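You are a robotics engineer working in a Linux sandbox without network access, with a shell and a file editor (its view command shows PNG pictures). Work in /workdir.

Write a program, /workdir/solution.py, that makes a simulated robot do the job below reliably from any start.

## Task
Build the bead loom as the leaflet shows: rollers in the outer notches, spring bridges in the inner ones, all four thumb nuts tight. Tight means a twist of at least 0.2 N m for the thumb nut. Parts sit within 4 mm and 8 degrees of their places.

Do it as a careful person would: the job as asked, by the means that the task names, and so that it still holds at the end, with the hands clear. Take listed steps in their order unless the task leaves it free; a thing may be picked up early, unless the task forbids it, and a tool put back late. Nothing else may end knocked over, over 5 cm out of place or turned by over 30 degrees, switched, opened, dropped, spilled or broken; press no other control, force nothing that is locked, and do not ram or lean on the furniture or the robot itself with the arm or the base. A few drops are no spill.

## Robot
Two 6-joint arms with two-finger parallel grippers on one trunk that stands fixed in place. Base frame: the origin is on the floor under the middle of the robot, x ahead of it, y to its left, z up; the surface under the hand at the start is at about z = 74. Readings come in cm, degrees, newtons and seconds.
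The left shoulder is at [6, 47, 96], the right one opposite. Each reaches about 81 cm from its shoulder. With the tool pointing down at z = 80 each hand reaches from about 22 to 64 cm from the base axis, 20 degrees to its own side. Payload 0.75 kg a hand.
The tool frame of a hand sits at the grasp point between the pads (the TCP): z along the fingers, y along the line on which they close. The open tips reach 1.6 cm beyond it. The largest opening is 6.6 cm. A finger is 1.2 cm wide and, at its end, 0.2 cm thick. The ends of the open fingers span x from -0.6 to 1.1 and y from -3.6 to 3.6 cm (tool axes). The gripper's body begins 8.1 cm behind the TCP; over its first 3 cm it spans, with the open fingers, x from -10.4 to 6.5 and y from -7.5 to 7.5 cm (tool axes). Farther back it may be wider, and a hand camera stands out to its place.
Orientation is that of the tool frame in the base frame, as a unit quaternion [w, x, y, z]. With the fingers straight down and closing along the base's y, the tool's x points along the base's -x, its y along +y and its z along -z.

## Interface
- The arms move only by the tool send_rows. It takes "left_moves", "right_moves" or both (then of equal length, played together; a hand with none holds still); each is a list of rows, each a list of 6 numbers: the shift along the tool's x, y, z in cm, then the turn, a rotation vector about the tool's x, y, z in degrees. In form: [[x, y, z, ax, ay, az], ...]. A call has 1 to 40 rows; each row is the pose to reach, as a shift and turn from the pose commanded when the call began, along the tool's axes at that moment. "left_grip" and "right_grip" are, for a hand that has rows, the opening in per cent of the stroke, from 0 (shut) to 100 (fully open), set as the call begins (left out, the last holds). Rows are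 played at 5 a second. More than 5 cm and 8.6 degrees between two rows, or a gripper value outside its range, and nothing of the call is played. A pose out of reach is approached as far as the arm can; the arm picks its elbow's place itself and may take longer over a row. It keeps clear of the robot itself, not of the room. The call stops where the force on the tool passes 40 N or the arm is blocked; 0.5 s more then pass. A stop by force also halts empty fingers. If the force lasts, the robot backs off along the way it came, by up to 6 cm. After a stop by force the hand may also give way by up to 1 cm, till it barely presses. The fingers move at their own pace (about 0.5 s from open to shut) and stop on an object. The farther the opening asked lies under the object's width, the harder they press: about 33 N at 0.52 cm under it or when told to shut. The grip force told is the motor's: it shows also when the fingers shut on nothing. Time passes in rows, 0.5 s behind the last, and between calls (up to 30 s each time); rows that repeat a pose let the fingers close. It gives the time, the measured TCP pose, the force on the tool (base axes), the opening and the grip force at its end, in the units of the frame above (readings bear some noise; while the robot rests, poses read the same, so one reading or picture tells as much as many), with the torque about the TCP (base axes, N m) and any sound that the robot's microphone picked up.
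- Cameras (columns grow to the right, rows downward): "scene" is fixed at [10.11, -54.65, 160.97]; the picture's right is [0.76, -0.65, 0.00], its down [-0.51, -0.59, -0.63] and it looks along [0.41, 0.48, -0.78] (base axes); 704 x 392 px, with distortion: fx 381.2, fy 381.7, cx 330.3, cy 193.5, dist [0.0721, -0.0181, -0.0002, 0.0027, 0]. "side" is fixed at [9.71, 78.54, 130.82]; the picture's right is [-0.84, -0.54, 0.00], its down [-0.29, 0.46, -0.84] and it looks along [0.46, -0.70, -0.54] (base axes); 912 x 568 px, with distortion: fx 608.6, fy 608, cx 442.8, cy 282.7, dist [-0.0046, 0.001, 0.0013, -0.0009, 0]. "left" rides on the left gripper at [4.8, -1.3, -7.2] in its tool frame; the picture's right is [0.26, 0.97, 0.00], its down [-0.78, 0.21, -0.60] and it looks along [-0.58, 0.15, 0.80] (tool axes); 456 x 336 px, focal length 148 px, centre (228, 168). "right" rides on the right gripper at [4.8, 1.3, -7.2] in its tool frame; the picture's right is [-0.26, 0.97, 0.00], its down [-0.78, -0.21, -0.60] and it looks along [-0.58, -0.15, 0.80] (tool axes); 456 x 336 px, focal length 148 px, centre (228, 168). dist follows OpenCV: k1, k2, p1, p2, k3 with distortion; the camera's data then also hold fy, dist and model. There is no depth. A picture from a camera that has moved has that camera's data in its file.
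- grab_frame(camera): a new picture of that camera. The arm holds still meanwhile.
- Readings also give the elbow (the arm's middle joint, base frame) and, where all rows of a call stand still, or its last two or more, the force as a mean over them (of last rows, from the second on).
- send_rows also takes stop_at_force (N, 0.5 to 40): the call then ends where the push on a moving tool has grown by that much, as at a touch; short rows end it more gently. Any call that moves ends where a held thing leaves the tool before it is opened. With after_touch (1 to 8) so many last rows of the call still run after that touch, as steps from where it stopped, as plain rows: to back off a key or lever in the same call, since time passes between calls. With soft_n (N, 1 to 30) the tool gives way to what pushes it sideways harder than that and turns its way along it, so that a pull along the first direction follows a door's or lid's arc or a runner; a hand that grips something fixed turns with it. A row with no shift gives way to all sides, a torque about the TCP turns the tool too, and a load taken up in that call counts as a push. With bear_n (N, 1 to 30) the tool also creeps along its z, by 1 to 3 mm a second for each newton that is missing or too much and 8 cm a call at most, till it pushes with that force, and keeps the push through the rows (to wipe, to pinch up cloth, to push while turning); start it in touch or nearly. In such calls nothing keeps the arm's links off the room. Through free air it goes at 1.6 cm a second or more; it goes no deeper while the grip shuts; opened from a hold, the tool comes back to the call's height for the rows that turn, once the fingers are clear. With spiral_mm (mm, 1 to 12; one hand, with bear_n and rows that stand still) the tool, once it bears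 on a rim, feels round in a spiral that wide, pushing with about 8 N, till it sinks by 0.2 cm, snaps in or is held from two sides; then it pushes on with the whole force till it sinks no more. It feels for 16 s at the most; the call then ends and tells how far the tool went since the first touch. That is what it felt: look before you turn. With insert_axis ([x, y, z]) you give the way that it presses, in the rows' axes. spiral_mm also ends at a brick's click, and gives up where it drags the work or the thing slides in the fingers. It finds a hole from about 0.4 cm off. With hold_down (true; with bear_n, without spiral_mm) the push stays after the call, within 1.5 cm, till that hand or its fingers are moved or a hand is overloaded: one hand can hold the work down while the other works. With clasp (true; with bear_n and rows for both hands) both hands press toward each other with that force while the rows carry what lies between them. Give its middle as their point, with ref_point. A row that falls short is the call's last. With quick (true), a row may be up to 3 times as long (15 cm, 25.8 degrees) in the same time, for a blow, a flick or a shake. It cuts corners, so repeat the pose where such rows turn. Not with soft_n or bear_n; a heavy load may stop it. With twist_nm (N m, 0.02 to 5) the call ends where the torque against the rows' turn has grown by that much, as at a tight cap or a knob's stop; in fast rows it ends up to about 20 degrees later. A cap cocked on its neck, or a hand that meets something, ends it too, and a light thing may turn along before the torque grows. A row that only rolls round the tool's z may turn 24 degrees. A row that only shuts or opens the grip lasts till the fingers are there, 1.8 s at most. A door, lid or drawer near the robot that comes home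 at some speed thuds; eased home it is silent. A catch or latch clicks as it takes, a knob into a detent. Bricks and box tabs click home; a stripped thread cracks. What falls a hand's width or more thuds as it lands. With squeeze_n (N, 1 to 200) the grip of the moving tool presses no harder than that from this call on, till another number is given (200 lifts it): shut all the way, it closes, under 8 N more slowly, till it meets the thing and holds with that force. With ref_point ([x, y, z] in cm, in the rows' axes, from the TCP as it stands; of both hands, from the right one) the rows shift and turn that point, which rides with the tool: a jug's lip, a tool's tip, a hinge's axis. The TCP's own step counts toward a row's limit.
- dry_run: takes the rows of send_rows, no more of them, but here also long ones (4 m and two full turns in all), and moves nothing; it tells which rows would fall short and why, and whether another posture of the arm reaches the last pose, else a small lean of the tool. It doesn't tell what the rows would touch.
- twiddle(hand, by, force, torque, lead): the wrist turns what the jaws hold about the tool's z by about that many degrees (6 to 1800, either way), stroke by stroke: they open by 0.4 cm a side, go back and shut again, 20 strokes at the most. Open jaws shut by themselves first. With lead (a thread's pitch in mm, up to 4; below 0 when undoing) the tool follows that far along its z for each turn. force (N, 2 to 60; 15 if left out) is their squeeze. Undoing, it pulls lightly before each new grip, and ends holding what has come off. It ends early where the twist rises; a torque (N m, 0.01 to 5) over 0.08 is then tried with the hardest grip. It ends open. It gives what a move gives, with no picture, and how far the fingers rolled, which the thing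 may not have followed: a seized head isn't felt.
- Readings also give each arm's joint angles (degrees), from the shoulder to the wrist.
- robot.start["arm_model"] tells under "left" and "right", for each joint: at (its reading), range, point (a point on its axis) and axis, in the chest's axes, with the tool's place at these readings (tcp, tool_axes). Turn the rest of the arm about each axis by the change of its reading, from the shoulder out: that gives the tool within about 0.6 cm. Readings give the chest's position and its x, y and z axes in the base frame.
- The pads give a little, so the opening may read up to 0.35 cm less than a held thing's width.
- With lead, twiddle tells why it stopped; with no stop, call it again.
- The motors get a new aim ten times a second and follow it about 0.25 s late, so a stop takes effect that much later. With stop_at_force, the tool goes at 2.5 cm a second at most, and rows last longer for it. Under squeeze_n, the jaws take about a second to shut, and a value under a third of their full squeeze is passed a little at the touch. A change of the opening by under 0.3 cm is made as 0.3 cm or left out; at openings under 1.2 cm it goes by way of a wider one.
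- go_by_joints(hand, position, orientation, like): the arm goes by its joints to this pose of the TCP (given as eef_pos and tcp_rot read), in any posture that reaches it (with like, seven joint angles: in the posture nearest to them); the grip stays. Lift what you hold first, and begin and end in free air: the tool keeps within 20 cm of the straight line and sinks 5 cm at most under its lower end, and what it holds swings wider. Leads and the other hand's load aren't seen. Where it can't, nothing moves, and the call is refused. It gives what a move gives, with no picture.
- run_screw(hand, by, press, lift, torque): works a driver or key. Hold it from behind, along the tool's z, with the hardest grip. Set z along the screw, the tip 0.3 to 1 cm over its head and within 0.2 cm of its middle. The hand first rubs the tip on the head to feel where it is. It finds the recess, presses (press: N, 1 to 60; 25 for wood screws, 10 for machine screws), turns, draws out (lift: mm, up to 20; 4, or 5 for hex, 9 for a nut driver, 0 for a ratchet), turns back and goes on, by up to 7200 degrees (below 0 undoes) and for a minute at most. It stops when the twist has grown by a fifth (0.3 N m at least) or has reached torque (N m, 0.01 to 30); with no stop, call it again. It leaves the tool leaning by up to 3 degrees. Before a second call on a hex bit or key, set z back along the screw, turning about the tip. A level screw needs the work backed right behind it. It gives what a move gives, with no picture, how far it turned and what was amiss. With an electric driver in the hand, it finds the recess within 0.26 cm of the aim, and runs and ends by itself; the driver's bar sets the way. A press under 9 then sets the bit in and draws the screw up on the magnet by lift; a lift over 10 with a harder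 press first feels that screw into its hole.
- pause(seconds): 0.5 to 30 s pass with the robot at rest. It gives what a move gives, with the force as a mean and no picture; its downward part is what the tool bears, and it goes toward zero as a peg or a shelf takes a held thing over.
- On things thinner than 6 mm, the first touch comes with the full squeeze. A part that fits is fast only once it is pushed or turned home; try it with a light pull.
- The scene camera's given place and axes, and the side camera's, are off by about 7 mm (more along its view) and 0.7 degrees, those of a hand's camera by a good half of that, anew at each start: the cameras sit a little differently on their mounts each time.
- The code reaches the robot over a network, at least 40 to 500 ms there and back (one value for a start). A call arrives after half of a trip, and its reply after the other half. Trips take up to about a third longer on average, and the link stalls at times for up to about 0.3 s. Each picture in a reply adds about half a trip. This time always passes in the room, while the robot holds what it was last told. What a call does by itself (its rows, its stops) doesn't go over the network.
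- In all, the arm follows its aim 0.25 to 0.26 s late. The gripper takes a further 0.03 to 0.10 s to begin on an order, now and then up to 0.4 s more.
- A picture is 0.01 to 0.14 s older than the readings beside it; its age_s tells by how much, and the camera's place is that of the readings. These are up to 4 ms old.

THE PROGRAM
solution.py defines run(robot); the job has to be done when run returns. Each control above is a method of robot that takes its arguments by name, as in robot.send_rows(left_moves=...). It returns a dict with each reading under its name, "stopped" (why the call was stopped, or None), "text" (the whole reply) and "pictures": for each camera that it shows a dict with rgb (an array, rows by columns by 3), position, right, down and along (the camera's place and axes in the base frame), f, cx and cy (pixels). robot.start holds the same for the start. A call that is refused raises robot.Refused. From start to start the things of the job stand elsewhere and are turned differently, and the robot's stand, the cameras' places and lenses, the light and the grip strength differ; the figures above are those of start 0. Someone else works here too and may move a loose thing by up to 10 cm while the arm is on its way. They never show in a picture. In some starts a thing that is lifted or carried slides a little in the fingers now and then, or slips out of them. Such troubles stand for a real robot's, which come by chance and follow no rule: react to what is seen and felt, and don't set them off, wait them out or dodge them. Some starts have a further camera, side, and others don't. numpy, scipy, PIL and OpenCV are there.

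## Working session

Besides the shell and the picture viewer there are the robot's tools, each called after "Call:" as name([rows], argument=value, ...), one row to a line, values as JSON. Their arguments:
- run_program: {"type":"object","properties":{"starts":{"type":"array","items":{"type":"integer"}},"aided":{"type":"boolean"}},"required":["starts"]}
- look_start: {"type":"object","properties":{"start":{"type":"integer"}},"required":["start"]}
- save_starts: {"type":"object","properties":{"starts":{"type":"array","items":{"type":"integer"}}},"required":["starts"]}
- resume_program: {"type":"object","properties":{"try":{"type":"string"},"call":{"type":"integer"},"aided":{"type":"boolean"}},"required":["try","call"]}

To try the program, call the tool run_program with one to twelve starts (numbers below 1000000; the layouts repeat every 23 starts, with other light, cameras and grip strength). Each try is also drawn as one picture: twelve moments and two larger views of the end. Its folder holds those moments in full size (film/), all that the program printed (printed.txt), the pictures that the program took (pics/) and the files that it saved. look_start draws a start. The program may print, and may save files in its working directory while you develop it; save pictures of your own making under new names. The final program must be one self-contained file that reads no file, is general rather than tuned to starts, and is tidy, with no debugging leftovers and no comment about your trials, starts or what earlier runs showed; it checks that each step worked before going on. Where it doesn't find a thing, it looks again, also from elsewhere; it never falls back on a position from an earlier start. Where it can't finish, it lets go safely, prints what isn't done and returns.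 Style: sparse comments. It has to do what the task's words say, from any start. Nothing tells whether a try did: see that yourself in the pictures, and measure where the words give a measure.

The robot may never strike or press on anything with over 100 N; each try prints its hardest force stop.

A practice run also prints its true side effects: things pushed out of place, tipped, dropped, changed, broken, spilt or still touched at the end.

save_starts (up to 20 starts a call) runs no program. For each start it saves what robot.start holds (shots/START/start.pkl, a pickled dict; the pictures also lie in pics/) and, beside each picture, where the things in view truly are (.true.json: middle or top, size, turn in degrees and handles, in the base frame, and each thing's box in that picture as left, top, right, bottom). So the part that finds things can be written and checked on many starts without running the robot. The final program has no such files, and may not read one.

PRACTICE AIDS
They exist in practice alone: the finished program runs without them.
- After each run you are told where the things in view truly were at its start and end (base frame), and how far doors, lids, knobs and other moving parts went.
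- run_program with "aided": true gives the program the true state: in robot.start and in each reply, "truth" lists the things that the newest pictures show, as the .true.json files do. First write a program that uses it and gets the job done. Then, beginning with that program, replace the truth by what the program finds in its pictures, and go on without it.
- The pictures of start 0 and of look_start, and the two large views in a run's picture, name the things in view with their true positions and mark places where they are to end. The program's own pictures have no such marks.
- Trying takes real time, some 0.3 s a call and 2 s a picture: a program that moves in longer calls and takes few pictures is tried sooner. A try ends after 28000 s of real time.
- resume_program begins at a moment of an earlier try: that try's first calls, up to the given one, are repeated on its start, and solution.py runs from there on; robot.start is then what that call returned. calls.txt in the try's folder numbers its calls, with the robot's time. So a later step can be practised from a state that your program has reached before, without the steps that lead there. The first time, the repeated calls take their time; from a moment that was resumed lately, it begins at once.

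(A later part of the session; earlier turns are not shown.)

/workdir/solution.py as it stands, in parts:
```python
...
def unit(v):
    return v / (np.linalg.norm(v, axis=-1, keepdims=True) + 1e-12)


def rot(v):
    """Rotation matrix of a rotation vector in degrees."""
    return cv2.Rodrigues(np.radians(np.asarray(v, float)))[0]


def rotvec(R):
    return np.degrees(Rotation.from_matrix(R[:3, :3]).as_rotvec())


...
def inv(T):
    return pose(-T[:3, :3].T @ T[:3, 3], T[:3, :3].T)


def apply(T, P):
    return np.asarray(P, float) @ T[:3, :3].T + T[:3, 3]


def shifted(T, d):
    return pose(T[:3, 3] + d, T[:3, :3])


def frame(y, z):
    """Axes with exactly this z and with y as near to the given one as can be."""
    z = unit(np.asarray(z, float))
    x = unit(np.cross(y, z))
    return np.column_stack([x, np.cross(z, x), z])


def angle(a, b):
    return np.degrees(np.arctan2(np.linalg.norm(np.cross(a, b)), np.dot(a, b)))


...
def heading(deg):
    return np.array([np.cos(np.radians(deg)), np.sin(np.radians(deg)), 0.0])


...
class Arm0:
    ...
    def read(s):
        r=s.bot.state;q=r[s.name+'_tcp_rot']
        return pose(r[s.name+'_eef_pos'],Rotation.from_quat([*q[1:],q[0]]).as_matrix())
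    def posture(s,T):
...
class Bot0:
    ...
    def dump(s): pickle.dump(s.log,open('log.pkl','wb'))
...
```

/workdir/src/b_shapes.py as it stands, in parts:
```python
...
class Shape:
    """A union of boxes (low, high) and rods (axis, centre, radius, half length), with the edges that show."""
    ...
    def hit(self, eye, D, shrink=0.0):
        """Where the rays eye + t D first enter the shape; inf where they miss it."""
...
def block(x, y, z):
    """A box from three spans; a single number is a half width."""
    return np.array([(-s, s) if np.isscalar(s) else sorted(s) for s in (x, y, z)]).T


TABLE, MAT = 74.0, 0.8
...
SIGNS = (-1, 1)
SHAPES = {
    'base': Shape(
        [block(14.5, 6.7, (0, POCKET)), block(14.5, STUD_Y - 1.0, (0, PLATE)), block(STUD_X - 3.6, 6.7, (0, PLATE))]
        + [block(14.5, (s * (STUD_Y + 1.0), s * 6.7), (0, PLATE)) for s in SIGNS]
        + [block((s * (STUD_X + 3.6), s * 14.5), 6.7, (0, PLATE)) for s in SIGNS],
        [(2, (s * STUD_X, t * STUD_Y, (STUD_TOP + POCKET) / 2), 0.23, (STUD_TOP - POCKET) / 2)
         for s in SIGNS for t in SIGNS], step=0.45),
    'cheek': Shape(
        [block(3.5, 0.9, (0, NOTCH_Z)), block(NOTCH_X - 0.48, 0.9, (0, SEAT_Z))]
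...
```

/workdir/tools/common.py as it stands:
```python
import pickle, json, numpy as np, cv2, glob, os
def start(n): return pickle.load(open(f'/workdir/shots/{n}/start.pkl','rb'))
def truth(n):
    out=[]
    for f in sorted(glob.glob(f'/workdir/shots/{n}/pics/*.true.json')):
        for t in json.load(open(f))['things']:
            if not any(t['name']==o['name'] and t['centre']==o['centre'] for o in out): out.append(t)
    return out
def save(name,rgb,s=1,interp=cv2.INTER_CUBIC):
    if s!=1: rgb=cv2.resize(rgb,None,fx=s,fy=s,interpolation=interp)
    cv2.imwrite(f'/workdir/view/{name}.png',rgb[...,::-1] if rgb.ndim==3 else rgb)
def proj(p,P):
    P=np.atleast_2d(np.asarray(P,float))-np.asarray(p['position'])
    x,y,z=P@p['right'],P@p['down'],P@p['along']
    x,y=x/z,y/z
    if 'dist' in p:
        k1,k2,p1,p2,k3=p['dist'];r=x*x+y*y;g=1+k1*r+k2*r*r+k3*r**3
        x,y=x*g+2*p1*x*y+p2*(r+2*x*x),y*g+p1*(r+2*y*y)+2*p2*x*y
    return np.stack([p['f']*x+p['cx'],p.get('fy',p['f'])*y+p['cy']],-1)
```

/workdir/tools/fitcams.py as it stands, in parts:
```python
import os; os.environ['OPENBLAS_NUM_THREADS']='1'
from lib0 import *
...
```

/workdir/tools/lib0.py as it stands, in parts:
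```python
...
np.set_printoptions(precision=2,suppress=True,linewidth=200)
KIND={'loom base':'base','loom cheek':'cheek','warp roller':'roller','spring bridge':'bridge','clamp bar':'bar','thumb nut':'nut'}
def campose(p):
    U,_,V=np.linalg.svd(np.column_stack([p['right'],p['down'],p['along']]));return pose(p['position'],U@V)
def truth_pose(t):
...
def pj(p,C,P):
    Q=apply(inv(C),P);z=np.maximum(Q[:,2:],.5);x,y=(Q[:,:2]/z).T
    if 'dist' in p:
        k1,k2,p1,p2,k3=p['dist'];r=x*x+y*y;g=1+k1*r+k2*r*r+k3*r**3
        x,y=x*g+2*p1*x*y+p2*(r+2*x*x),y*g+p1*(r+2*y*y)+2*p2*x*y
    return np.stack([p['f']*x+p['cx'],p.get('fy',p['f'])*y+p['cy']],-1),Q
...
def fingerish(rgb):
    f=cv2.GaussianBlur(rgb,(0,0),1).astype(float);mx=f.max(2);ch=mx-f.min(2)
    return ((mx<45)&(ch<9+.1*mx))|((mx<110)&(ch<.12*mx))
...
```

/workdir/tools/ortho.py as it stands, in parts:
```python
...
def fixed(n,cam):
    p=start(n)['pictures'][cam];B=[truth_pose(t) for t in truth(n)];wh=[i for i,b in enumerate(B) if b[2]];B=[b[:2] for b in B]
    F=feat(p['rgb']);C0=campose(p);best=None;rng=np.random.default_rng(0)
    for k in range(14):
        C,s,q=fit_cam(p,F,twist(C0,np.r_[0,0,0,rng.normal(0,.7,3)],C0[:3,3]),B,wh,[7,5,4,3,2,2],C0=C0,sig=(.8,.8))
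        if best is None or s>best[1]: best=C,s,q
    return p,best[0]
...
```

View /workdir/view/a.png

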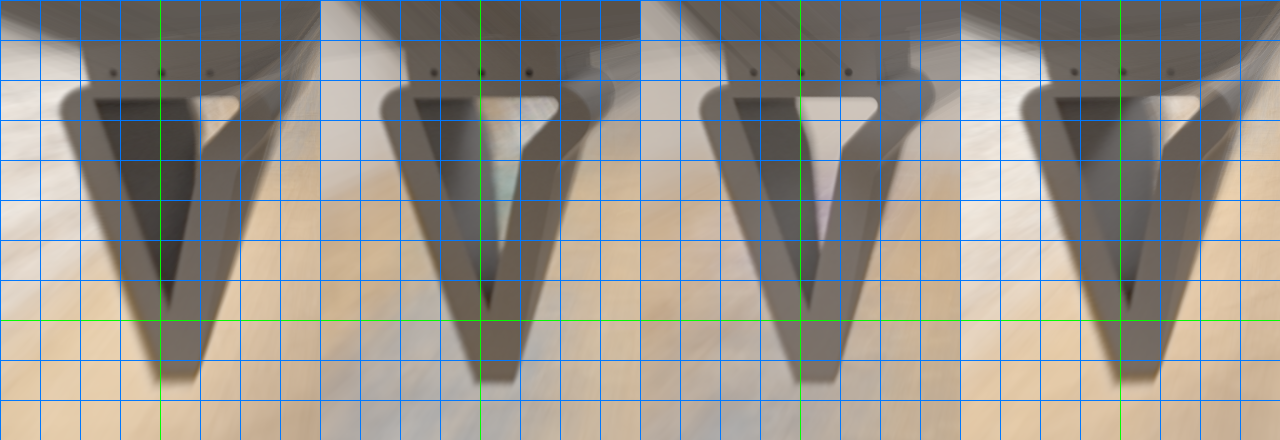

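```bash
cd /workdir
cat > src/c_arm.py <<'E'


# ---------------------------------------------------------------- arm geometry

TIP = np.array([0.34, 0.0, 1.6])
OPEN = 6.6


def finger(opening, side, lengths):
    """Corners of one finger's cross-sections at these distances from its end."""
    return np.array([[x, side * (opening / 2 + y), TIP[2] - s] for s in lengths
                     for x, y in ((-0.146 - 0.353 * s, 0.096 * s), (0.828 + 0.204 * s, 0.096 * s),
                                  (0.828 + 0.204 * s, 0.16 + 0.42 * s), (-0.146 - 0.353 * s, 0.16 + 0.42 * s))])


class Chain:
    """An arm's kinematics, and the slack between the pose that it reads and its true one."""

    FLANGE = np.column_stack([-Z, Y, X])
    # joint offsets, sag of three joints, shoulder place, tool shift and lean
    SLACK = np.array([1.5, 1.5, 2.0, 3.5, 3.5, 3.5, 0.4, 0.4, 0.6, 0.3, 0.3, 0.5, 0.08, 0.08, 0.15, 0.2, 0.2])

    def __init__(self, start, name):
        model = start['arm_model'][name]
        P = np.array(model['point'])
        self.name, self.side = name, 1 if name == 'left' else -1
        self.shoulder = P[1] + start['chest position']
        self.links = [np.linalg.norm(v) for v in (P[3] - P[1], P[5] - P[3], model['tcp'] - P[5])]
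        self.slack = np.zeros(len(self.SLACK))
        self.mount = None

    def joints(self, T):
        a, b, c = self.links
        w = T[:3, 3] - c * T[:3, 2] - self.shoulder
        d = np.linalg.norm(w)
        waist = np.arctan2(w[1], w[0])
        lift = -np.arcsin(w[2] / d) - np.arccos(np.clip((d * d + a * a - b * b) / (2 * d * a), -1, 1))
        elbow = np.arccos(np.clip((d * d - a * a - b * b) / (2 * a * b), -1, 1))
        W = (rot(Z * np.degrees(waist)) @ rot(Y * np.degrees(lift + elbow))).T @ T[:3, :3] @ self.FLANGE.T
        return np.degrees([waist, lift, elbow, np.arctan2(W[1, 0], -W[2, 0]),
                           np.arccos(np.clip(W[0, 0], -1, 1)), np.arctan2(W[0, 1], W[0, 2])])

    def forward(self, q):
        upper = rot(Z * q[0]) @ rot(Y * q[1])
        fore = upper @ rot(Y * q[2])
        hand = fore @ rot(X * q[3]) @ rot(Y * q[4]) @ rot(X * q[5])
        return pose(self.shoulder + np.array([upper[:, 0], fore[:, 0], hand[:, 0]]).T @ self.links, hand @ self.FLANGE)

    def stretch(self, T):
        return np.linalg.norm(T[:3, 3] - self.links[2] * T[:3, 2] - self.shoulder)

    def true(self, reading, slack=None):
        s = self.slack if slack is None else slack
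        q = self.joints(reading)
        upper, fore, hand = np.cos(np.radians([q[1], q[1] + q[2], q[1] + q[2] + q[4]]))
        q = q + s[:6] + [0, s[6] * 2 * (upper + fore - 1.6), s[7] * 3 * (fore - 0.9), 0, s[8] * hand, 0]
        return shifted(self.forward(q), s[9:12]) @ pose(s[12:15], rot([s[15], s[16], 0]))

    def aim(self, T):
        """The reading at which the tool truly is at T."""
        A = T
        for _ in range(3):
            B = self.true(A)
            A = pose(A[:3, 3] + T[:3, 3] - B[:3, 3], T[:3, :3] @ B[:3, :3].T @ A[:3, :3])
        return A
E
cat > src/e_fit.py <<'E'


# ---------------------------------------------------------------- fitting shapes to pictures

CLASSES = ['other', 'table', 'mat', 'leaflet', 'base', 'cheek', 'roller', 'bridge', 'bar', 'nut', 'finger']
CLASS = {name: i for i, name in enumerate(CLASSES)}
ORIGIN = np.array([45.0, 0.0, TABLE])
VIEW_PLAY = np.array([0.2, 0.2, 0.2, 0.5, 0.5, 0.4])


def screw(T, x, about=ORIGIN):
    R = rot(x[3:])
    return pose(about + R @ (T[:3, 3] - about) + x[:3], R @ T[:3, :3])


def lever(point):
    """Turns a small motion about ORIGIN into the same motion about this point."""
    A = np.eye(6)
    A[:3, 3:] = np.radians(np.cross(np.eye(3), point - ORIGIN)).T
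    return A


def offset(A, B, point=(0, 0, 0)):
    """Shift (of a point that rides along) and turn that lead from pose A to pose B."""
    return np.r_[apply(B, point) - apply(A, point), rotvec(B[:3, :3] @ A[:3, :3].T)]


def sample(image, u):
    u = u.astype(np.float32)
    return cv2.remap(image, u[..., 0], u[..., 1], cv2.INTER_LINEAR, borderMode=cv2.BORDER_REPLICATE)


def best_peak(g, steps, liking):
    """Per row, the place and height of the best liked peak of g."""
    top = (g[:, 1:-1] >= g[:, :-2]) & (g[:, 1:-1] > g[:, 2:])
    j = (top * liking[:, 1:-1]).argmax(1) + 1
    i = np.arange(len(j))
    a, b, c = g[i, j - 1], g[i, j], g[i, j + 1]
    fine = np.clip(0.5 * (a - c) / np.minimum(a - 2 * b + c, -1e-6), -0.5, 0.5)
    return steps[j] + fine * (steps[1] - steps[0]), b * top[i, j - 1]


class Body:
    """A thing with its pose T: in the room, or relative to the body or the arm that it is on."""

    def __init__(self, kind, T, on=None):
        self.kind, self.shape, self.T, self.on = kind, SHAPES[kind], T, on

    def pose(self, view=None):
        if self.on is None:
            return self.T
        if isinstance(self.on, Body):
            return self.on.T @ self.T
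        return (view.tool if view is not None and view.arm is self.on else self.on.tool()) @ self.T

    def centre(self):
        return apply(self.pose(), self.shape.middle)


class View:
    """A hand camera's picture, with what each pixel shows and the tool's pose as far as it is known."""

    def __init__(self, picture, arm, reading, opening, prob):
        self.arm, self.reading, self.opening, self.prob = arm, reading, opening, prob
        self.f, self.centre = picture['f'], np.array([picture['cx'], picture['cy']])
        self.rgb = picture['rgb'].astype(np.float32)
        self.size = np.array(self.rgb.shape[1::-1])
        self.clear = cv2.erode(1 - prob[CLASS['finger']], np.ones((4, 4)))
        self.tool = arm.true(reading)

    def camera(self):
        return self.tool @ self.arm.mount

    def project(self, P, camera=None):
        Q = apply(inv(self.camera() if camera is None else camera), P)
        return self.f * Q[..., :2] / np.maximum(Q[..., 2:], 0.5) + self.centre, Q[..., 2]

    def inside(self, u, depth, margin=2):
        return (depth > 1.5) & (u >= margin).all(-1) & (u < self.size - 1 - margin).all(-1)

    def rays(self, u):
        return np.concatenate([(u - self.centre) / self.f, np.ones_like(u[..., :1])], -1) @ self.camera()[:3, :3].T

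    def edges(self, body, others):
        """The body's visible edge points: place, pixel, normal, length in pixels, and whether on its outline."""
        C, T = self.camera(), body.pose(self)
        eye = apply(inv(T), C[:3, 3])
        E = body.shape.outline(eye)
        P = apply(T, E[:, :3])
        u, depth = self.project(P, C)
        keep = self.inside(u, depth)
        keep[keep] = body.shape.hit(eye, E[keep, :3] - eye, 0.03) > 1
        D = P - C[:3, 3]
        towards = unit(D)
        for other in others:
            if other is not body and keep.any():
                S = other.pose(self)
                near = np.linalg.norm(np.cross(towards, apply(S, other.shape.middle) - C[:3, 3]), axis=1)
                m = keep & (near < other.shape.radius)
                if m.any():
                    keep[m] = other.shape.hit(apply(inv(S), C[:3, 3]), D[m] @ S[:3, :3], 0.05) > 0.99
        E, P, u = E[keep], P[keep], u[keep]
        t = (self.project(P + 0.1 * E[:, 3:] @ T[:3, :3].T, C)[0] - u) * 10
        n = unit(t[:, ::-1] * [1, -1])
        hits = np.isfinite(body.shape.hit(eye, self.rays(np.vstack([u + 0.6 * n, u - 0.6 * n])) @ T[:3, :3]))
        ahead, behind = hits.reshape(2, -1)
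        n[ahead & ~behind] *= -1
        return P, u, n, np.linalg.norm(t, axis=1), ahead != behind

    def match(self, body, others, reach):
        """How far the picture's edges lie from the body's: rows of d(pixel)/d(motion), gaps, weights, lengths."""
        P, u, n, length, rim = self.edges(body, others)
        coarse = reach > 4
        if coarse:
            P, u, n, length, rim = P[rim], u[rim], n[rim], length[rim], rim[rim]
        if not len(P):
            return np.zeros((0, 6)), np.zeros(0), np.zeros(0), np.zeros(0)
        steps = np.arange(-reach - 1, reach + 1.01, 1.0 if coarse else 0.5)
        line = u[:, None] + steps[:, None] * n[:, None]
        clear = sample(self.clear, line)
        own = sample(self.prob[CLASS[body.kind]], line)
        g = np.maximum(own[:, :-2] - own[:, 2:], 0) * rim[:, None] * (1.0 if coarse else 0.4)
        if not coarse:
            beside = n[:, None, ::-1] * [1, -1]
            colour = sum(sample(self.rgb, line + k * beside) for k in (-1, 0, 1)) / 3
            change = colour[:, 2:] - colour[:, :-2]
            change = change + 1.5 * (change - change.mean(2, keepdims=True))
            g = g + np.linalg.norm(change, axis=2) / (colour.mean((1, 2))[:, None] + 25)
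        g = g * clear[:, 1:-1]
        d, height = best_peak(g, steps[1:-1], np.sqrt(np.minimum(g, 0.6)) * np.exp(-(steps[1:-1] / reach) ** 2 * 1.4))
        length = np.minimum(length, 4) / 3 * clear[:, len(steps) // 2]
        C = self.camera()
        Q = apply(inv(C), P)
        J = (n @ C[:3, :2].T - (n * Q[:, :2]).sum(1, keepdims=True) / Q[:, 2:] * C[:3, 2]) * self.f / Q[:, 2:]
        return np.hstack([J, np.radians(np.cross(P - ORIGIN, J))]), d, length * np.clip((height - 0.04) / 0.14, 0, 1), length

    def support(self, body, others):
        """How much of the body's visible edge length the picture bears out, and that length."""
        _, d, weight, length = self.match(body, others, 2)
        return weight @ np.exp(-d * d / 1.0), length.sum()


def adjust(views, bodies, priors, reaches, scene=None, play=1.0, calibrate=False):
    """Moves the views and the bodies in priors {body: (pose, spreads, axes)} till the bodies' edges fit the pictures.

    With play 0 the views stay; with calibrate the arms' slack is fitted too. Gives each free body's covariance.
    """
    scene = bodies if scene is None else scene
    arms = list(dict.fromkeys(v.arm for v in views)) if calibrate else []
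    slots, size = {}, 0
    for thing, n in [(b, 6) for b in priors] + [(v, 6) for v in views if play] + [(a, len(Chain.SLACK)) for a in arms]:
        slots[thing], size = np.arange(size, size + n), size + n
    for reach in reaches:
        H0, g0 = np.zeros((size, size)), np.zeros(size)

        def lean_on(index, A, error, spread):
            H0[np.ix_(index, index)] += A.T @ (A / spread[:, None] ** 2)
            g0[index] += A.T @ (error / spread ** 2)

        for body, (T, spread, axes) in priors.items():
            K = np.kron(np.eye(2), axes.T)
            carrier = body.pose(views[0]) @ inv(body.T)
            now = carrier @ body.T
            lean_on(slots[body], K @ lever(apply(now, body.shape.middle)),
                    K @ offset(now, carrier @ T, body.shape.middle), np.array(spread, float))
        for v in views if play else ():
            expected = v.arm.true(v.reading)
            index, A = slots[v], lever(apply(v.tool, -8 * Z))
            if calibrate:
                moved = [offset(expected, v.arm.true(v.reading, v.arm.slack + 0.01 * e), -8 * Z) * -100
                         for e in np.eye(len(Chain.SLACK))]
                index, A = np.r_[index, slots[v.arm]], np.hstack([A, np.transpose(moved)])
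            lean_on(index, A, offset(v.tool, expected, -8 * Z), VIEW_PLAY * play)
        for a in arms:
            lean_on(slots[a], np.eye(len(a.slack)), -a.slack, Chain.SLACK)

        terms = []
        for v, body in itertools.product(views, bodies):
            movers = [(body, 1), (body.on, 1), (v, -1)] if not isinstance(body.on, Chain) else [(body, 1)]
            movers = [(m, s) for m, s in movers if m in slots and not isinstance(m, Chain)]
            if movers:
                J, d, weight, _ = v.match(body, scene, reach)
                if weight.any():
                    terms.append((np.concatenate([slots[m] for m, _ in movers]),
                                  np.hstack([s * J for _, s in movers]), d, weight))
        x = np.zeros(size)
        for scale in (0.6, 0.35, 0.25):
            H, g = H0.copy(), g0.copy()
            for index, A, d, weight in terms:
                w = weight / (1 + ((d - A @ x[index]) / (scale * reach + 0.1)) ** 2) / (0.8 + 0.3 * reach) ** 2
                H[np.ix_(index, index)] += A.T @ (A * w[:, None])
                g[index] += A.T @ (w * d)
            x = np.linalg.solve(H, g)
        moved = {b: inv(b.pose(views[0]) @ inv(b.T)) @ screw(b.pose(views[0]), x[slots[b]]) for b in priors}
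        for body, T in moved.items():
            body.T = T
        for v in views if play else ():
            v.tool = screw(v.tool, x[slots[v]])
        for a in arms:
            a.slack = a.slack + x[slots[a]]
    cover = np.linalg.inv(H)
    levers = {b: lever(apply(b.pose(views[0]), b.shape.middle)) for b in priors}
    return {b: A @ cover[np.ix_(slots[b], slots[b])] @ A.T for b, A in levers.items()}


def find_mount(views, given):
    """Where the camera truly sits on the hand, from the outlines of the fingers."""
    sides = [(0, 1), (1, 2), (2, 3), (3, 0), (0, 4), (1, 5), (2, 6), (3, 7)]

    def outline(v):
        ends = []
        for s in SIGNS:
            V = finger(v.opening, s, (0, 4.2))
            ring = cv2.convexHull(v.project(V, given)[0].astype(np.float32), returnPoints=False).ravel()
            ends += [V[[a, b]] for a, b in zip(ring, np.roll(ring, -1)) if (a, b) in sides or (b, a) in sides]
        P, D = [], []
        for a, b in ends:
            pixels = np.linalg.norm(np.diff(v.project(np.array([a, b]), given)[0], axis=0))
            share = np.arange(2, pixels - 1.9, 2.0) / pixels
            P.append(a + np.outer(share, b - a))
            D.append(np.tile(b - a, (len(share), 1)))
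        P, D = np.vstack(P), np.vstack(D)
        t = v.project(P + 0.01 * D, given)[0] - v.project(P, given)[0]
        return P, unit(t[:, ::-1] * [1, -1])

    def camera(x):
        return screw(given, x, given[:3, 3])

    marks = [(v, *outline(v)) for v in views]
    v, P, n = marks[0]
    dark = cv2.GaussianBlur(v.prob[CLASS['finger']], (0, 0), 1.5)

    def contrast(x):
        u = v.project(P, camera(x))[0]
        return (sample(dark, (u - 3 * n)[None]) - sample(dark, (u + 3 * n)[None])).sum()

    x = max((np.r_[d, 0, 0, 0] for d in itertools.product(np.arange(-1.25, 1.3, 0.25), repeat=3)), key=contrast)
    spread = np.array([0.4, 0.4, 0.4, 0.25, 0.25, 0.25])
    for reach in (6, 4, 3, 2, 2):
        H, g = np.diag(spread ** -2), -x / spread ** 2
        for v, P, n in marks:
            u = v.project(P, camera(x))[0]
            steps = np.arange(-reach - 1, reach + 1.01, 0.5)
            grey = sample(v.rgb, u[:, None] + steps[:, None] * n[:, None]).mean(2)
            rise = grey[:, 2:] - grey[:, :-2]
            d, height = best_peak(rise, steps[1:-1], rise / (grey[:, :-2] + 30))
            A = np.transpose([((v.project(P, camera(x + 0.01 * e))[0] - u) * n).sum(1) * 100 for e in np.eye(6)])
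            w = (height > 12) / (1 + (d / (0.3 * reach)) ** 2) / 4
            H, g = H + A.T @ (A * w[:, None]), g + A.T @ (w * d)
        x = x + np.linalg.solve(H, g)
    return camera(x)


def given_mount(picture, reading):
    return inv(reading) @ pose(picture['position'], frame(picture['down'], picture['along']))


def reading_of(state, name):
    w, x, y, z = state[name + '_tcp_rot']
    return pose(state[name + '_eef_pos'], Rotation.from_quat([x, y, z, w]).as_matrix())
E
python3 - <<'E'
s=open('/workdir/src/b_shapes.py').read()
s=s.replace("""    'cheek': Shape(""","""    'mat': Shape([block(11.8, 10.4, (0, MAT))], step=0.7),
    'cheek': Shape(""")
open('/workdir/src/b_shapes.py','w').write(s)
E
cat > tools/lib.py <<'E'
import os; os.environ.setdefault('OPENBLAS_NUM_THREADS','1')
import sys,time
from common import *
for f in sorted(glob.glob('/workdir/src/[a-g]_*.py')): exec(compile(open(f).read(),f,'exec'))
np.set_printoptions(precision=2,suppress=True,linewidth=200)
from scipy.spatial import ConvexHull
KIND={'loom base':'base','loom cheek':'cheek','warp roller':'roller','spring bridge':'bridge','clamp bar':'bar','thumb nut':'nut'}
def finger_pieces(o):
    out=[]
    def sec(z,a,b,s,t=None):
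        L=1.6-z;t=min(.16+.42*L,3.0) if t is None else t
        return [[x,s*(o/2+y),z] for x in(a,b) for y in(.096*L,t)]
    for s in SIGNS:
        for pc in[[(1.6,-.146,.828),(-.3,-.817,1.216)],[(-.3,-.817,.22),(-5.2,-2.55,-1.55),(-5.7,-2.4,-1.7)],[(-.3,.22,1.216),(-4.,1.03,1.97)],[(-4.,1.03,1.97),(-4.3,1.07,2.15),(-5.2,1.9,2.75),(-5.7,1.8,2.5)],[(-5.55,-1.8,1.8),(-9,-1.8,1.8)]]:
            out.append(np.array(sum([sec(z,a,b,s) for z,a,b in pc],[])))
    return out
UV=np.stack(np.meshgrid(np.arange(456.),np.arange(336.)),-1)
def finger_depth(M,o,f=148.1):
    D=(np.concatenate([(UV-[228,168])/f,np.ones((336,456,1))],-1).reshape(-1,3)@M[:3,:3].T).astype('f');e=M[:3,3];best=np.full(len(D),np.inf,'f');lo=100*456
    for V in finger_pieces(o):
        eq=np.unique(ConvexHull(V).equations.round(5),axis=0).astype('f');den=D[lo:]@eq[:,:3].T;num=-(eq[:,:3]@e+eq[:,3]).astype('f');den[abs(den)<1e-7]=1e-7;t=num/den
        t0=np.where(den<0,t,0).max(1);t1=np.where(den>0,t,np.inf).min(1);best[lo:]=np.where(t0<t1,np.minimum(best[lo:],t0),best[lo:])
    return best.reshape(336,456)
def overlay(v,bodies,s=3,gamma=1):
    im=cv2.resize((255*(v.rgb/255)**gamma).astype(np.uint8),None,fx=s,fy=s,interpolation=cv2.INTER_CUBIC)
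    for b in bodies:
        P,u,n,l,rim=v.edges(b,bodies);c=v.clear[u[:,1].astype(int),u[:,0].astype(int)]>.5
        for (x,y),r in zip(((u+.5)*s-.5)[c],rim[c]): cv2.circle(im,(int(round(x)),int(round(y))),0 if s<3 else 1,(0,255,0) if r else (0,255,255),-1)
    return im
def render(v,bodies):
    depth=np.full((336,456),np.inf);idx=np.full((336,456),-1);eye=v.camera()[:3,3]
    for i,b in enumerate(bodies):
        T=b.pose(v);u,z=v.project(apply(T,list(itertools.product(*zip(b.shape.low,b.shape.high)))))
        if z.max()<1: continue
        x0,y0=np.clip(u.min(0)-2,0,[456,336]).astype(int);x1,y1=np.clip(u.max(0)+3,0,[456,336]).astype(int)
        if z.min()<1: x0,y0,x1,y1=0,0,456,336
        if x1<=x0 or y1<=y0: continue
        t=b.shape.hit(apply(inv(T),eye),v.rays(UV[y0:y1,x0:x1].reshape(-1,2))@T[:3,:3]).reshape(y1-y0,x1-x0);m=t<depth[y0:y1,x0:x1]
        depth[y0:y1,x0:x1][m]=t[m];idx[y0:y1,x0:x1][m]=i
    return idx,depth
def mosaic(ims,n):
    ims=list(ims);ims+=[np.zeros_like(ims[0])]*(-len(ims)%n);return np.vstack([np.hstack(ims[i:i+n]) for i in range(0,len(ims),n)])
E
cat > tools/label0.py <<'E'
# bootstrap: fit a logged aided run using truth + colour rules
from lib import *
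import lib0, fitcams
from scipy.optimize import least_squares
def rule_prob(rgb,fm):
    f=cv2.GaussianBlur(rgb,(0,0),.8).astype('f')+4;P=[np.zeros((336,456),'f')]*len(CLASSES);r,g,b=f.transpose(2,0,1)
    P[CLASS['finger']]=fm.astype('f');P[CLASS['mat']]=((b/r>.9)&(b/g>.85)&(g/r>.95)&(g/r<1.6)&(g>35)&~fm).astype('f')
    return P
def load(d):
    log=[e for e in pickle.load(open(d+'/log.pkl','rb')) if e['cam'] in('left','right')];arms={};views=[]
    for h in('left','right'):
        es=[e for e in log if e['cam']==h];a=arms[h]=Chain(es[0]['state'],h);vs=[]
        for e in es:
            o=e['state'][h+'_opening'];v=View(e['pic'],a,reading_of(e['state'],h),o,rule_prob(e['pic']['rgb'],lib0.fingerish(e['pic']['rgb'])|(e['pic']['rgb'].max(2)<40)));v.e=e;vs.append(v)
        a.mount=find_mount(sorted([v for v in vs if v.opening>1],key=lambda v:-v.opening)[:14],given_mount(es[0]['pic'],vs[0].reading));cache={}
        for v in vs:
            k=round(v.opening,1)
            if k not in cache: cache[k]=np.isfinite(finger_depth(a.mount,v.opening))
            v.prob=rule_prob(v.e['pic']['rgb'],cache[k]);v.clear=cv2.erode(1-v.prob[-1],np.ones((5,5)))
        views+=vs
    return log,arms,views
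def grid_mean(views,fn,z,s=.5,x=(18,90),y=(-70,70)):
    G=np.stack(np.meshgrid(np.arange(*x,s),np.arange(*y,s),[z],indexing='ij'),-1)[:,:,0];num=den=0
    for v in views:
        u,dz=v.project(G);w=v.inside(u,dz)*sample(v.clear,u)/np.maximum(dz,12)**2*144;val=sample(fn(v),u);num=num+(w if val.ndim==2 else w[...,None])*val;den=den+w
    return G,num/(den+.02 if num.ndim==2 else den[...,None]+1e-6)
def hyps(t):
    k=KIND[t['name']];S=SHAPES[k];yaw=t['yaw']+(90 if k in('roller','bridge') else 0);R=rot(Z*yaw);tl=t['tilt'];Rs=[R]
    if k=='roller':
        h=t['foot_top_z'][1]-t['foot_top_z'][0];Rs=[R] if h<3.2 and (tl<3 or tl>14 or t['centre'][2]<75.2) else [R@rot(Y*s*min(tl,11)) for s in SIGNS]
        if tl>14: Rs+=[rot(Z*a)@R for a in range(15,180,15)]
    elif tl>1:
        Rs=[rot(heading(a)*tl)@R for a in range(0,360,15)]
        if k=='nut': Rs=[rot(heading(a)*tl) for a in range(0,360,15)]
    return k,[pose(np.array(t['centre'])-R@S.middle,R) for R in Rs]
def near_views(views,p,n):
    sc=[]
    for v in views:
        u,z=v.project(p[None]);sc.append(np.linalg.norm(p-v.camera()[:3,3]) if v.inside(u,z,10)[0] and sample(v.clear,u[None]+np.array([[0,0],[8,0],[-8,0],[0,8]])[None])[0].min()>.5 else 1e3)
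    return [views[i] for i in np.argsort(sc)[:n] if sc[i]<1e3]
def solve(d):
    log,arms,views=load(d);cams=dict(zip(map(id,log),map(fitcams.job,log))) if not os.path.exists(d+'/cams.pkl') else dict(zip(map(id,log),pickle.load(open(d+'/cams.pkl','rb'))))
    for a in arms.values():
        D=[(v,cams[id(v.e)][0]@inv(a.mount)) for v in views if v.arm is a and cams[id(v.e)][1]>200 and cams[id(v.e)][2]>.27]
        a.slack=least_squares(lambda s:np.r_[np.concatenate([offset(a.true(v.reading,s),T,[4,0,8])/VIEW_PLAY for v,T in D]),s/Chain.SLACK],a.slack,loss='cauchy',f_scale=2).x
    for v in views: v.tool=v.arm.true(v.reading)
    tr=log[0]['truth'];sure=[];pri={};unsure=[]
    for t in tr:
        k,H=hyps(t)
        if len(H)==1: b=Body(k,H[0]);sure.append(b);pri[b]=(H[0],[.04,.04,.03,.2,.2,.4] if k!='roller' else [.04,.04,.04,1,1,.5],np.eye(3))
        else: unsure.append((k,H))
    adjust(views,sure,pri,[4,4,3,3],calibrate=True)
    G,m=grid_mean(views,lambda v:v.prob[CLASS['mat']],74.8);sc=cv2.blur(m.astype('f'),(41,47));by=sure[0].T[1,3];mats=[]
    for s in SIGNS:
        i=np.unravel_index((sc*((G[...,1]-by)*s>15)*((G[...,1]-by)*s<42)*(G[...,0]>35)*(G[...,0]<62)).argmax(),sc.shape);b=Body('mat',pose([*G[i][:2],74]));mats.append(b);pri[b]=(b.T,[1,1,.01,.02,.02,2],np.eye(3))
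    adjust(views,mats,{b:pri[b] for b in mats},[8,6,5],scene=sure+mats,play=0)
    sure+=mats
    for v in views: v.prob[CLASS['mat']]=v.prob[0]
    adjust(views,sure,pri,[4,3,3,2],calibrate=True)
    def pick(k,H,sp):
        vs=near_views(views,apply(H[0],SHAPES[k].middle),6);res=[]
        for T in H:
            b=Body(k,T);res.append((sum(v.support(b,sure)[0] for v in vs),b))
        out=[]
        for _,b in sorted(res,key=lambda r:-r[0])[:5]:
            adjust(vs,[b],{b:(b.T,sp,np.eye(3))},[3,2,2],scene=sure,play=0);s=np.sum([v.support(b,sure) for v in vs],0);out.append((s[0]-.25*s[1],s[0]/max(s[1],1),b))
        return max(out,key=lambda r:r[0])
    for k,H in unsure:
        s,q,b=pick(k,H,[.08]*3+[6]*3);sure.append(b);pri[b]=(b.T,[.08]*3+[4]*3,np.eye(3))
    def brass(v):
        f=cv2.GaussianBlur(v.rgb,(0,0),1)+5;idx,_=render(v,[b for b in sure if b.kind!='mat']);l=np.log(f[...,1]**1.6/f[...,0]**.6/f[...,2]);t=np.median(l[:150][f[:150,:,0]>f[:150,:,2]*1.3])
        return (np.clip((l-t-.2)/.3,0,1)*(idx<0)*(f[...,0]>f[...,1]*.9)).astype('f')
    G,m=grid_mean(views,brass,75.5);sc=cv2.blur(m.astype('f'),(4,4))*(G[...,0]<66)*(abs(G[...,1]-by)<46)*(G[...,0]>mats[0].T[0,3]-23);i=np.unravel_index(sc.argmax(),sc.shape);c=G[i]
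    H=[pose(c*[1,1,0]+[dx,dy,z]-R@SHAPES['nut'].middle,R) for dx in(-.4,0,.4) for dy in(-.4,0,.4) for z,R in [(74.7,np.eye(3)),(75.5,np.eye(3))]+[(z,rot(heading(a)*tl)) for z,tl in((75,35),(75.3,90)) for a in range(0,360,45)]]
    s,q,b=pick('nut',H,[.4]*3+[15]*3);print(d,'4th nut',b.centre(),round(sc[i],2),'q %.2f'%q,'tilt %.0f'%angle(b.T[:3,2],Z),[m.T[:2,3] for m in mats],[rotvec(m.T)[2].round(1) for m in mats]);sure.append(b);pri[b]=(b.T,[.2]*3+[8]*3,np.eye(3))
    adjust(views,sure,pri,[3,2,2],calibrate=True)
    pickle.dump(dict(bodies=[(b.kind,b.T) for b in sure],tools=[v.tool for v in views],mounts={h:a.mount for h,a in arms.items()},slack={h:a.slack for h,a in arms.items()}),open(d+'/fit.pkl','wb'))
    E=np.array([offset(v.arm.true(v.reading),v.tool,[0,0,1.6]) for v in views]);print('   view resid',E.std(0))
def reload(d):
    log,arms,views=load(d);f=pickle.load(open(d+'/fit.pkl','rb'))
    for v,T in zip(views,f['tools']): v.tool=T;v.prob[CLASS['mat']]=v.prob[0]
    for h,a in arms.items(): a.slack=f['slack'][h];a.mount=f['mounts'][h]
    return arms,views,[Body(k,T) for k,T in f['bodies']]
if __name__=='__main__':
    from multiprocessing import Pool
    cv2.setNumThreads(1)
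    with Pool(2) as P: P.map(solve,sys.argv[1:],1)
E
cd tools; time python3 label0.py ../runs/005_start*; python3 -c "
from label0 import *
arms,views,B=reload('../runs/005_start4')
save('a',mosaic([overlay(views[i],B,2)[:440,100:800] for i in (3,12,30,36,42,47)],2))
"
```

```text
../runs/005_start2 4th nut [ 53.13 -21.87  75.49] 0.5 q 0.57 tilt 0 [array([ 53.25, -31.11]), array([53.66, 27.82])] [np.float64(-1.6), np.float64(0.0)]
   view resid [0.05 0.06 0.08 0.16 0.15 0.09]
../runs/005_start6 4th nut [ 46.72 -33.5   75.47] 0.57 q 0.66 tilt 5 [array([ 55.35, -35.96]), array([53.63, 22.81])] [np.float64(-0.9), np.float64(0.1)]
   view resid [0.05 0.04 0.05 0.12 0.12 0.09]
../runs/005_start4 4th nut [ 51.52 -26.89  75.3 ] 0.55 q 0.55 tilt 93 [array([ 48.61, -30.81]), array([48.65, 27.35])] [np.float64(0.0), np.float64(0.0)]
   view resid [0.09 0.09 0.09 0.17 0.2  0.14]
real	0m52.435s
user	1m16.563s
sys	0m1.920s
```

View /workdir/view/a.png

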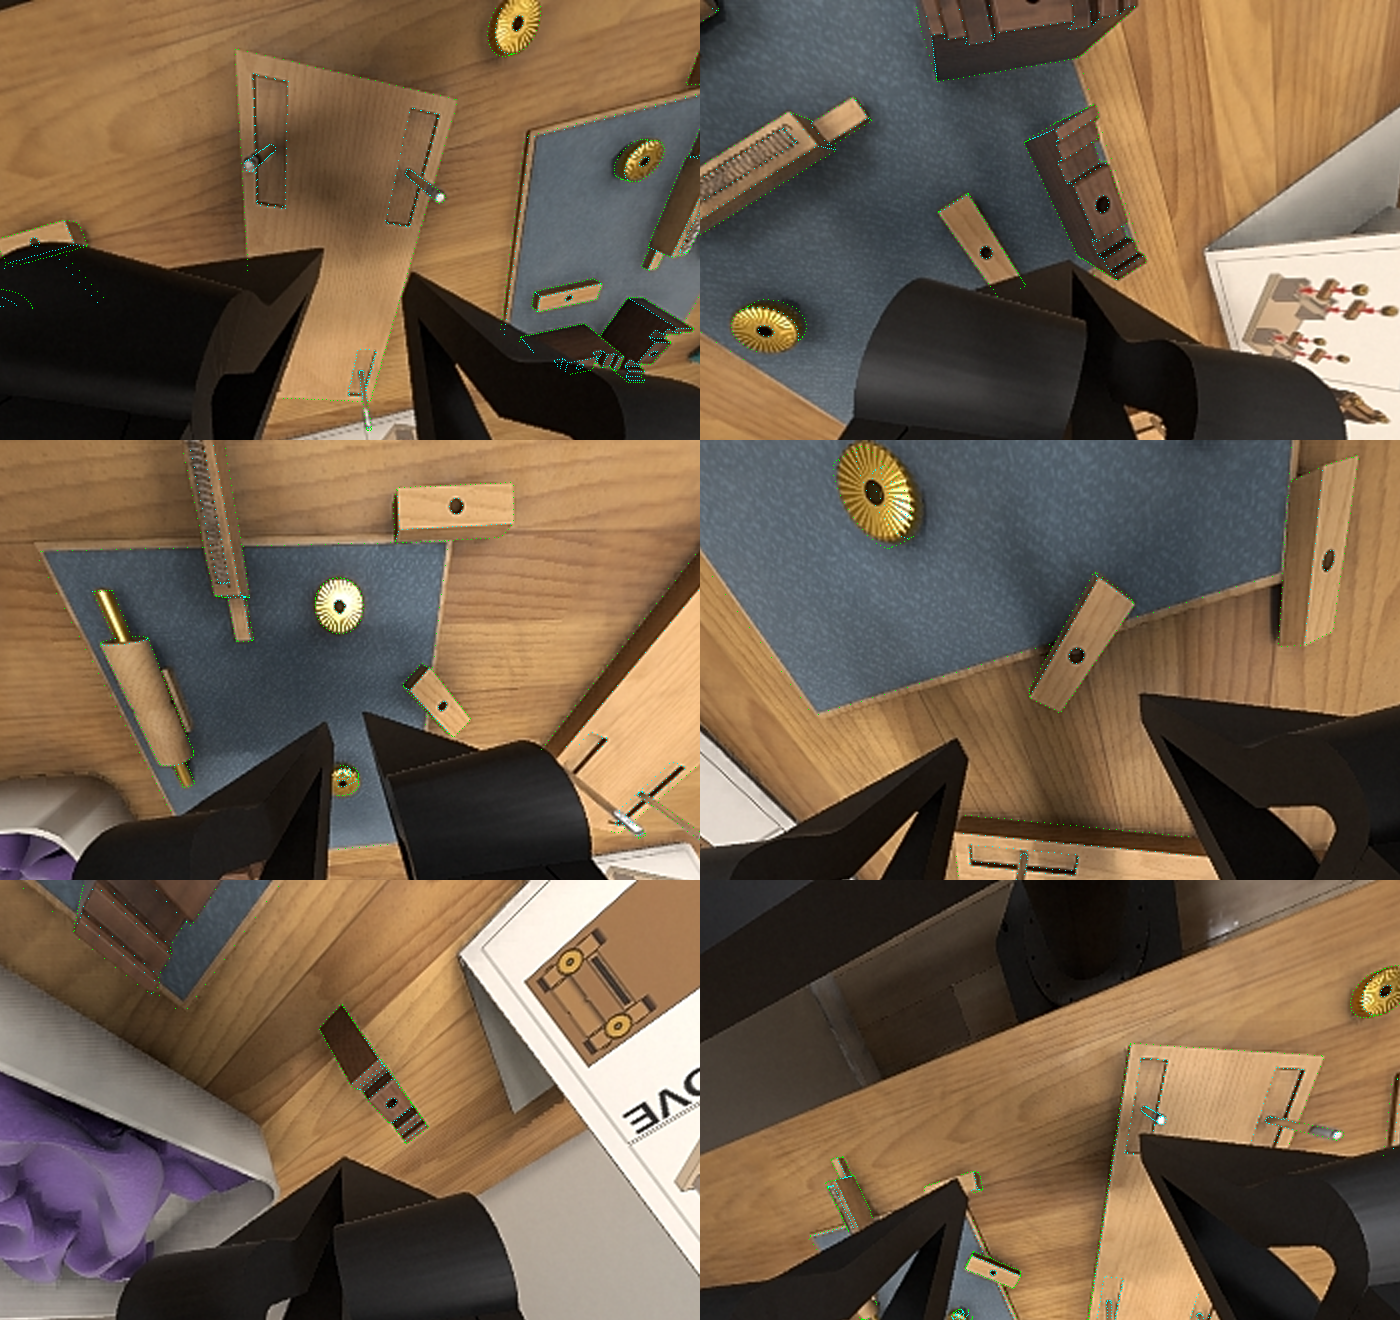

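```bash
cd /workdir/tools; cat > dims.py <<'E'
from label0 import *
import collections
rows=collections.defaultdict(list)
for d in sys.argv[1:]:
    arms,views,B=reload(d)
    for v in views:
        dark=cv2.dilate((v.rgb.max(2)<32).astype('f'),np.ones((5,5)));dark[:120]=0
        for b in B:
            dist=np.linalg.norm(b.centre()-v.camera()[:3,3])
            if dist>(19 if b.kind not in('mat','base') else 26) or (b.kind=='nut' and angle(b.T[:3,2],Z)>60): continue
            P,u,n,l,rim=v.edges(b,B)
            if not len(P): continue
            J,dd,w,_=v.match(b,B,3);L=apply(inv(b.T),P);Jl=J[:,:3]@b.T[:3,:3];E=b.shape.outline(apply(inv(b.T),v.camera()[:3,3]))
            from scipy.spatial import cKDTree
            t=E[cKDTree(E[:,:3]).query(L)[1],3:]
            if b.kind!='cheek': w=w*(1-dark[u[:,1].astype(int),u[:,0].astype(int)])
            kind=b.kind+('' if b.kind!='mat' else 'LR'[int(b.T[1,3]<0)])
            for p,j,tt,x,ww in zip(L,Jl,t,dd,w):
                if ww<.2: continue
                k={};rod=None
                for a,c,r,h in b.shape.rods+[(2,np.array([0,0,p[2]]),r,0) for r in{'cheek':[.34],'bar':[.33],'nut':[.3]}.get(b.kind,[])]:
                    e=(p-c)*(1-np.eye(3)[a])
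                    if abs(np.linalg.norm(e)-r)<2e-3 and abs(p[a]-c[a])<=h+1e-3: rod=(a,c,r,h,e)
                if rod:
                    a,c,r,h,e=rod;k[f'r{r}'+('top' if b.kind=='base' and p[2]>7.3 else '')]=j@unit(e)
                    if abs(tt[a])<1e-6: k[f'r{r} end{abs(p[a]):.2f}']=j[a]*(np.sign(p[a]) if a<2 else 1)
                    if b.kind=='base': k['sx']=j[0]*np.sign(p[0]);k['sy']=j[1]*np.sign(p[1])
                    if b.kind=='bridge': k['sz']=j[2]
                else:
                    for a in range(3):
                        if abs(tt[a])<1e-6: k['xyz'[a]+f'{abs(p[a]):.2f}']=j[a]*(np.sign(p[a]) if a<2 else 1)
                rows[kind].append((k,x,ww))
for kind,R in rows.items():
    keys=sorted({k for r in R for k in r[0]});A=np.array([[r[0].get(k,0) for k in keys] for r in R]);y=np.array([r[1] for r in R]);w0=np.array([r[2] for r in R]);x=np.zeros(len(keys))
    for s in(2,1.5,1,.7,.5,.5,.5):
        w=w0/(1+((y-A@x)/s)**2);H=A.T@(A*w[:,None])+np.eye(len(keys))*20;x=np.linalg.solve(H,A.T@(w*y))
    print(kind,len(R),', '.join(f'{k}:{a:+.3f}' +('?' if s>.01 else '') for k,a,s in zip(keys,x,np.sqrt(np.diag(np.linalg.inv(H))))))
E
python3 dims.py ../runs/005_start*; python3 -c "
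from label0 import *
arms,views,B=reload('../runs/005_start4');ims=[]
for h in arms:
  for o in(0,3,6.6):
    vs=[v for v in views if v.arm.name==h and abs(v.opening-o)<.2];im=(255*(np.max([v.rgb for v in vs],0)/255)**.5).astype(np.uint8)
    m=np.isfinite(finger_depth(arms[h].mount,o)).astype(np.uint8);im[cv2.morphologyEx(m,cv2.MORPH_GRADIENT,np.ones((2,2)))>0]=[255,0,0];ims.append(im[100:])
save('a',mosaic(ims,3))
"
```

```text
base 13902 r0.23:+0.049, r0.23 end1.40:+0.009?, r0.23 end8.90:-0.082?, r0.23top:-0.005, sx:+0.008, sy:+0.004, x13.60:-0.005, x14.50:-0.003, x6.40:+0.013, y3.80:+0.012, y5.80:-0.005, y6.70:-0.004, z0.00:+0.099?, z1.40:-0.053, z1.80:+0.017
bridge 5101 r0.25:+0.050, r0.25 end3.20:+0.000, sz:-0.043, x3.70:+0.037, x5.80:+0.007, y0.40:-0.010, y0.60:+0.001, z0.00:+0.074?, z0.80:-0.023?, z2.40:-0.024
nut 2285 r0.3:+0.003, r0.3 end1.40:+0.006?, r0.7:+0.014?, r0.7 end0.00:-0.017?, r1.3:-0.041, r1.3 end0.40:+0.016?, r1.3 end1.40:-0.015
matL 2191 x11.80:+0.007, y10.40:-0.005, z0.00:+0.612?, z0.80:-0.040
bar 3708 r0.33:+0.011, r0.33 end1.10:-0.006?, x2.90:+0.020, y0.90:+0.007, z0.00:+0.049?, z1.10:-0.011
cheek 6186 r0.34:+0.006, r0.34 end4.90:+0.073?, x1.42:-0.023, x2.38:-0.023, x3.10:-0.010, x3.50:+0.008, y0.90:+0.003, z0.00:-0.006, z4.20:-0.092, z4.90:+0.027, z5.50:-0.014
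roller 1239 r0.4:-0.026, r0.4 end6.00:-0.024?, r1.1:-0.003, r1.1 end3.70:-0.000
matR 2238 x11.80:+0.001, y10.40:-0.034, z0.00:+0.649?, z0.80:-0.029
```

View /workdir/view/a.png

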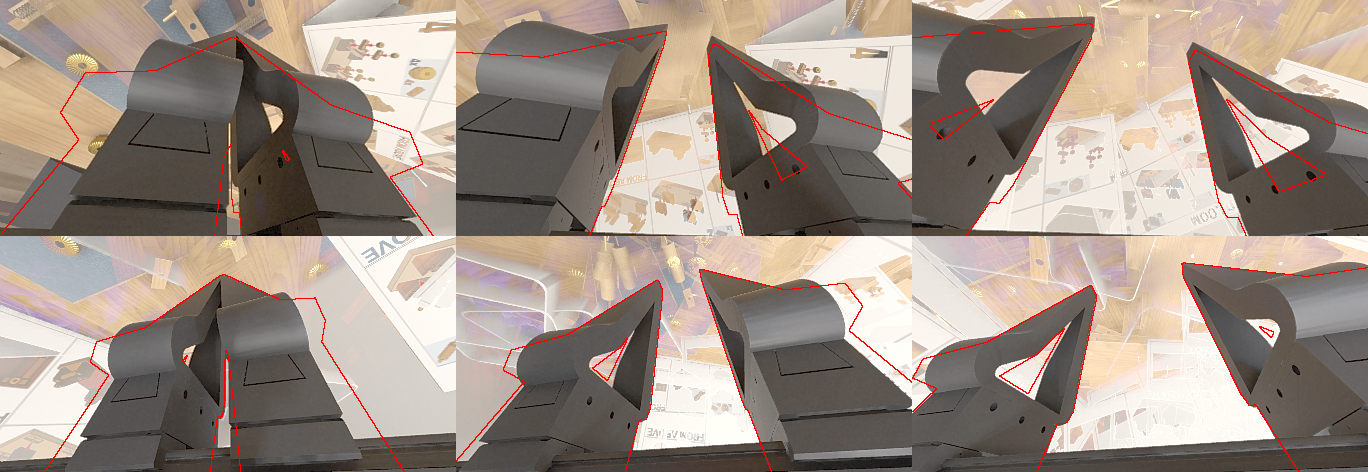

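```bash
cd /workdir/tools; python3 -c "
from ortho import *
from scipy.optimize import least_squares
(p1,C1),(p2,C2)=fixed(0,'side'),fixed(0,'scene')
def tri(a,b): return least_squares(lambda P:np.r_[pj(p1,C1,P[None])[0][0]-a,pj(p2,C2,P[None])[0][0]-b],[70,0,80])
def on(p,C,a,z): return least_squares(lambda P:pj(p,C,np.r_[P,z][None])[0][0]-a,[70,0]).x
for a,b in[((256.2,110.3),(378,51)),((411,60.5),(503,121)),((468.3,191.5),(438,221))]:
    s=tri(a,b);print(s.x,s.fun)
print('BL',on(p1,C1,(339.7,273.5),74.2),'footback',on(p1,C1,(264.5,244),74))
for n,cam in[(3,'scene'),(4,'side')]:
    p,C=fixed(n,cam)
print(tri((599,141),(492,249)).x)
save('a',np.hstack([cv2.resize(p1['rgb'][110:200,480:620],None,fx=5,fy=5,interpolation=2),cv2.resize(p2['rgb'][235:385,430:590],None,fx=3,fy=3,interpolation=2)]))
"
```

```text
[ 88.22  13.06 100.44] [-0.02 -0.02 -0.01  0.05]
[ 87.5  -28.56 100.78] [-1.67 -2.22 -0.98  2.92]
[ 72.91 -29.04  74.07] [-1.26 -1.16 -1.06  1.82]
BL [73.41 13.16] footback [92.52 12.75]
[ 57.38 -46.91  88.62]
```

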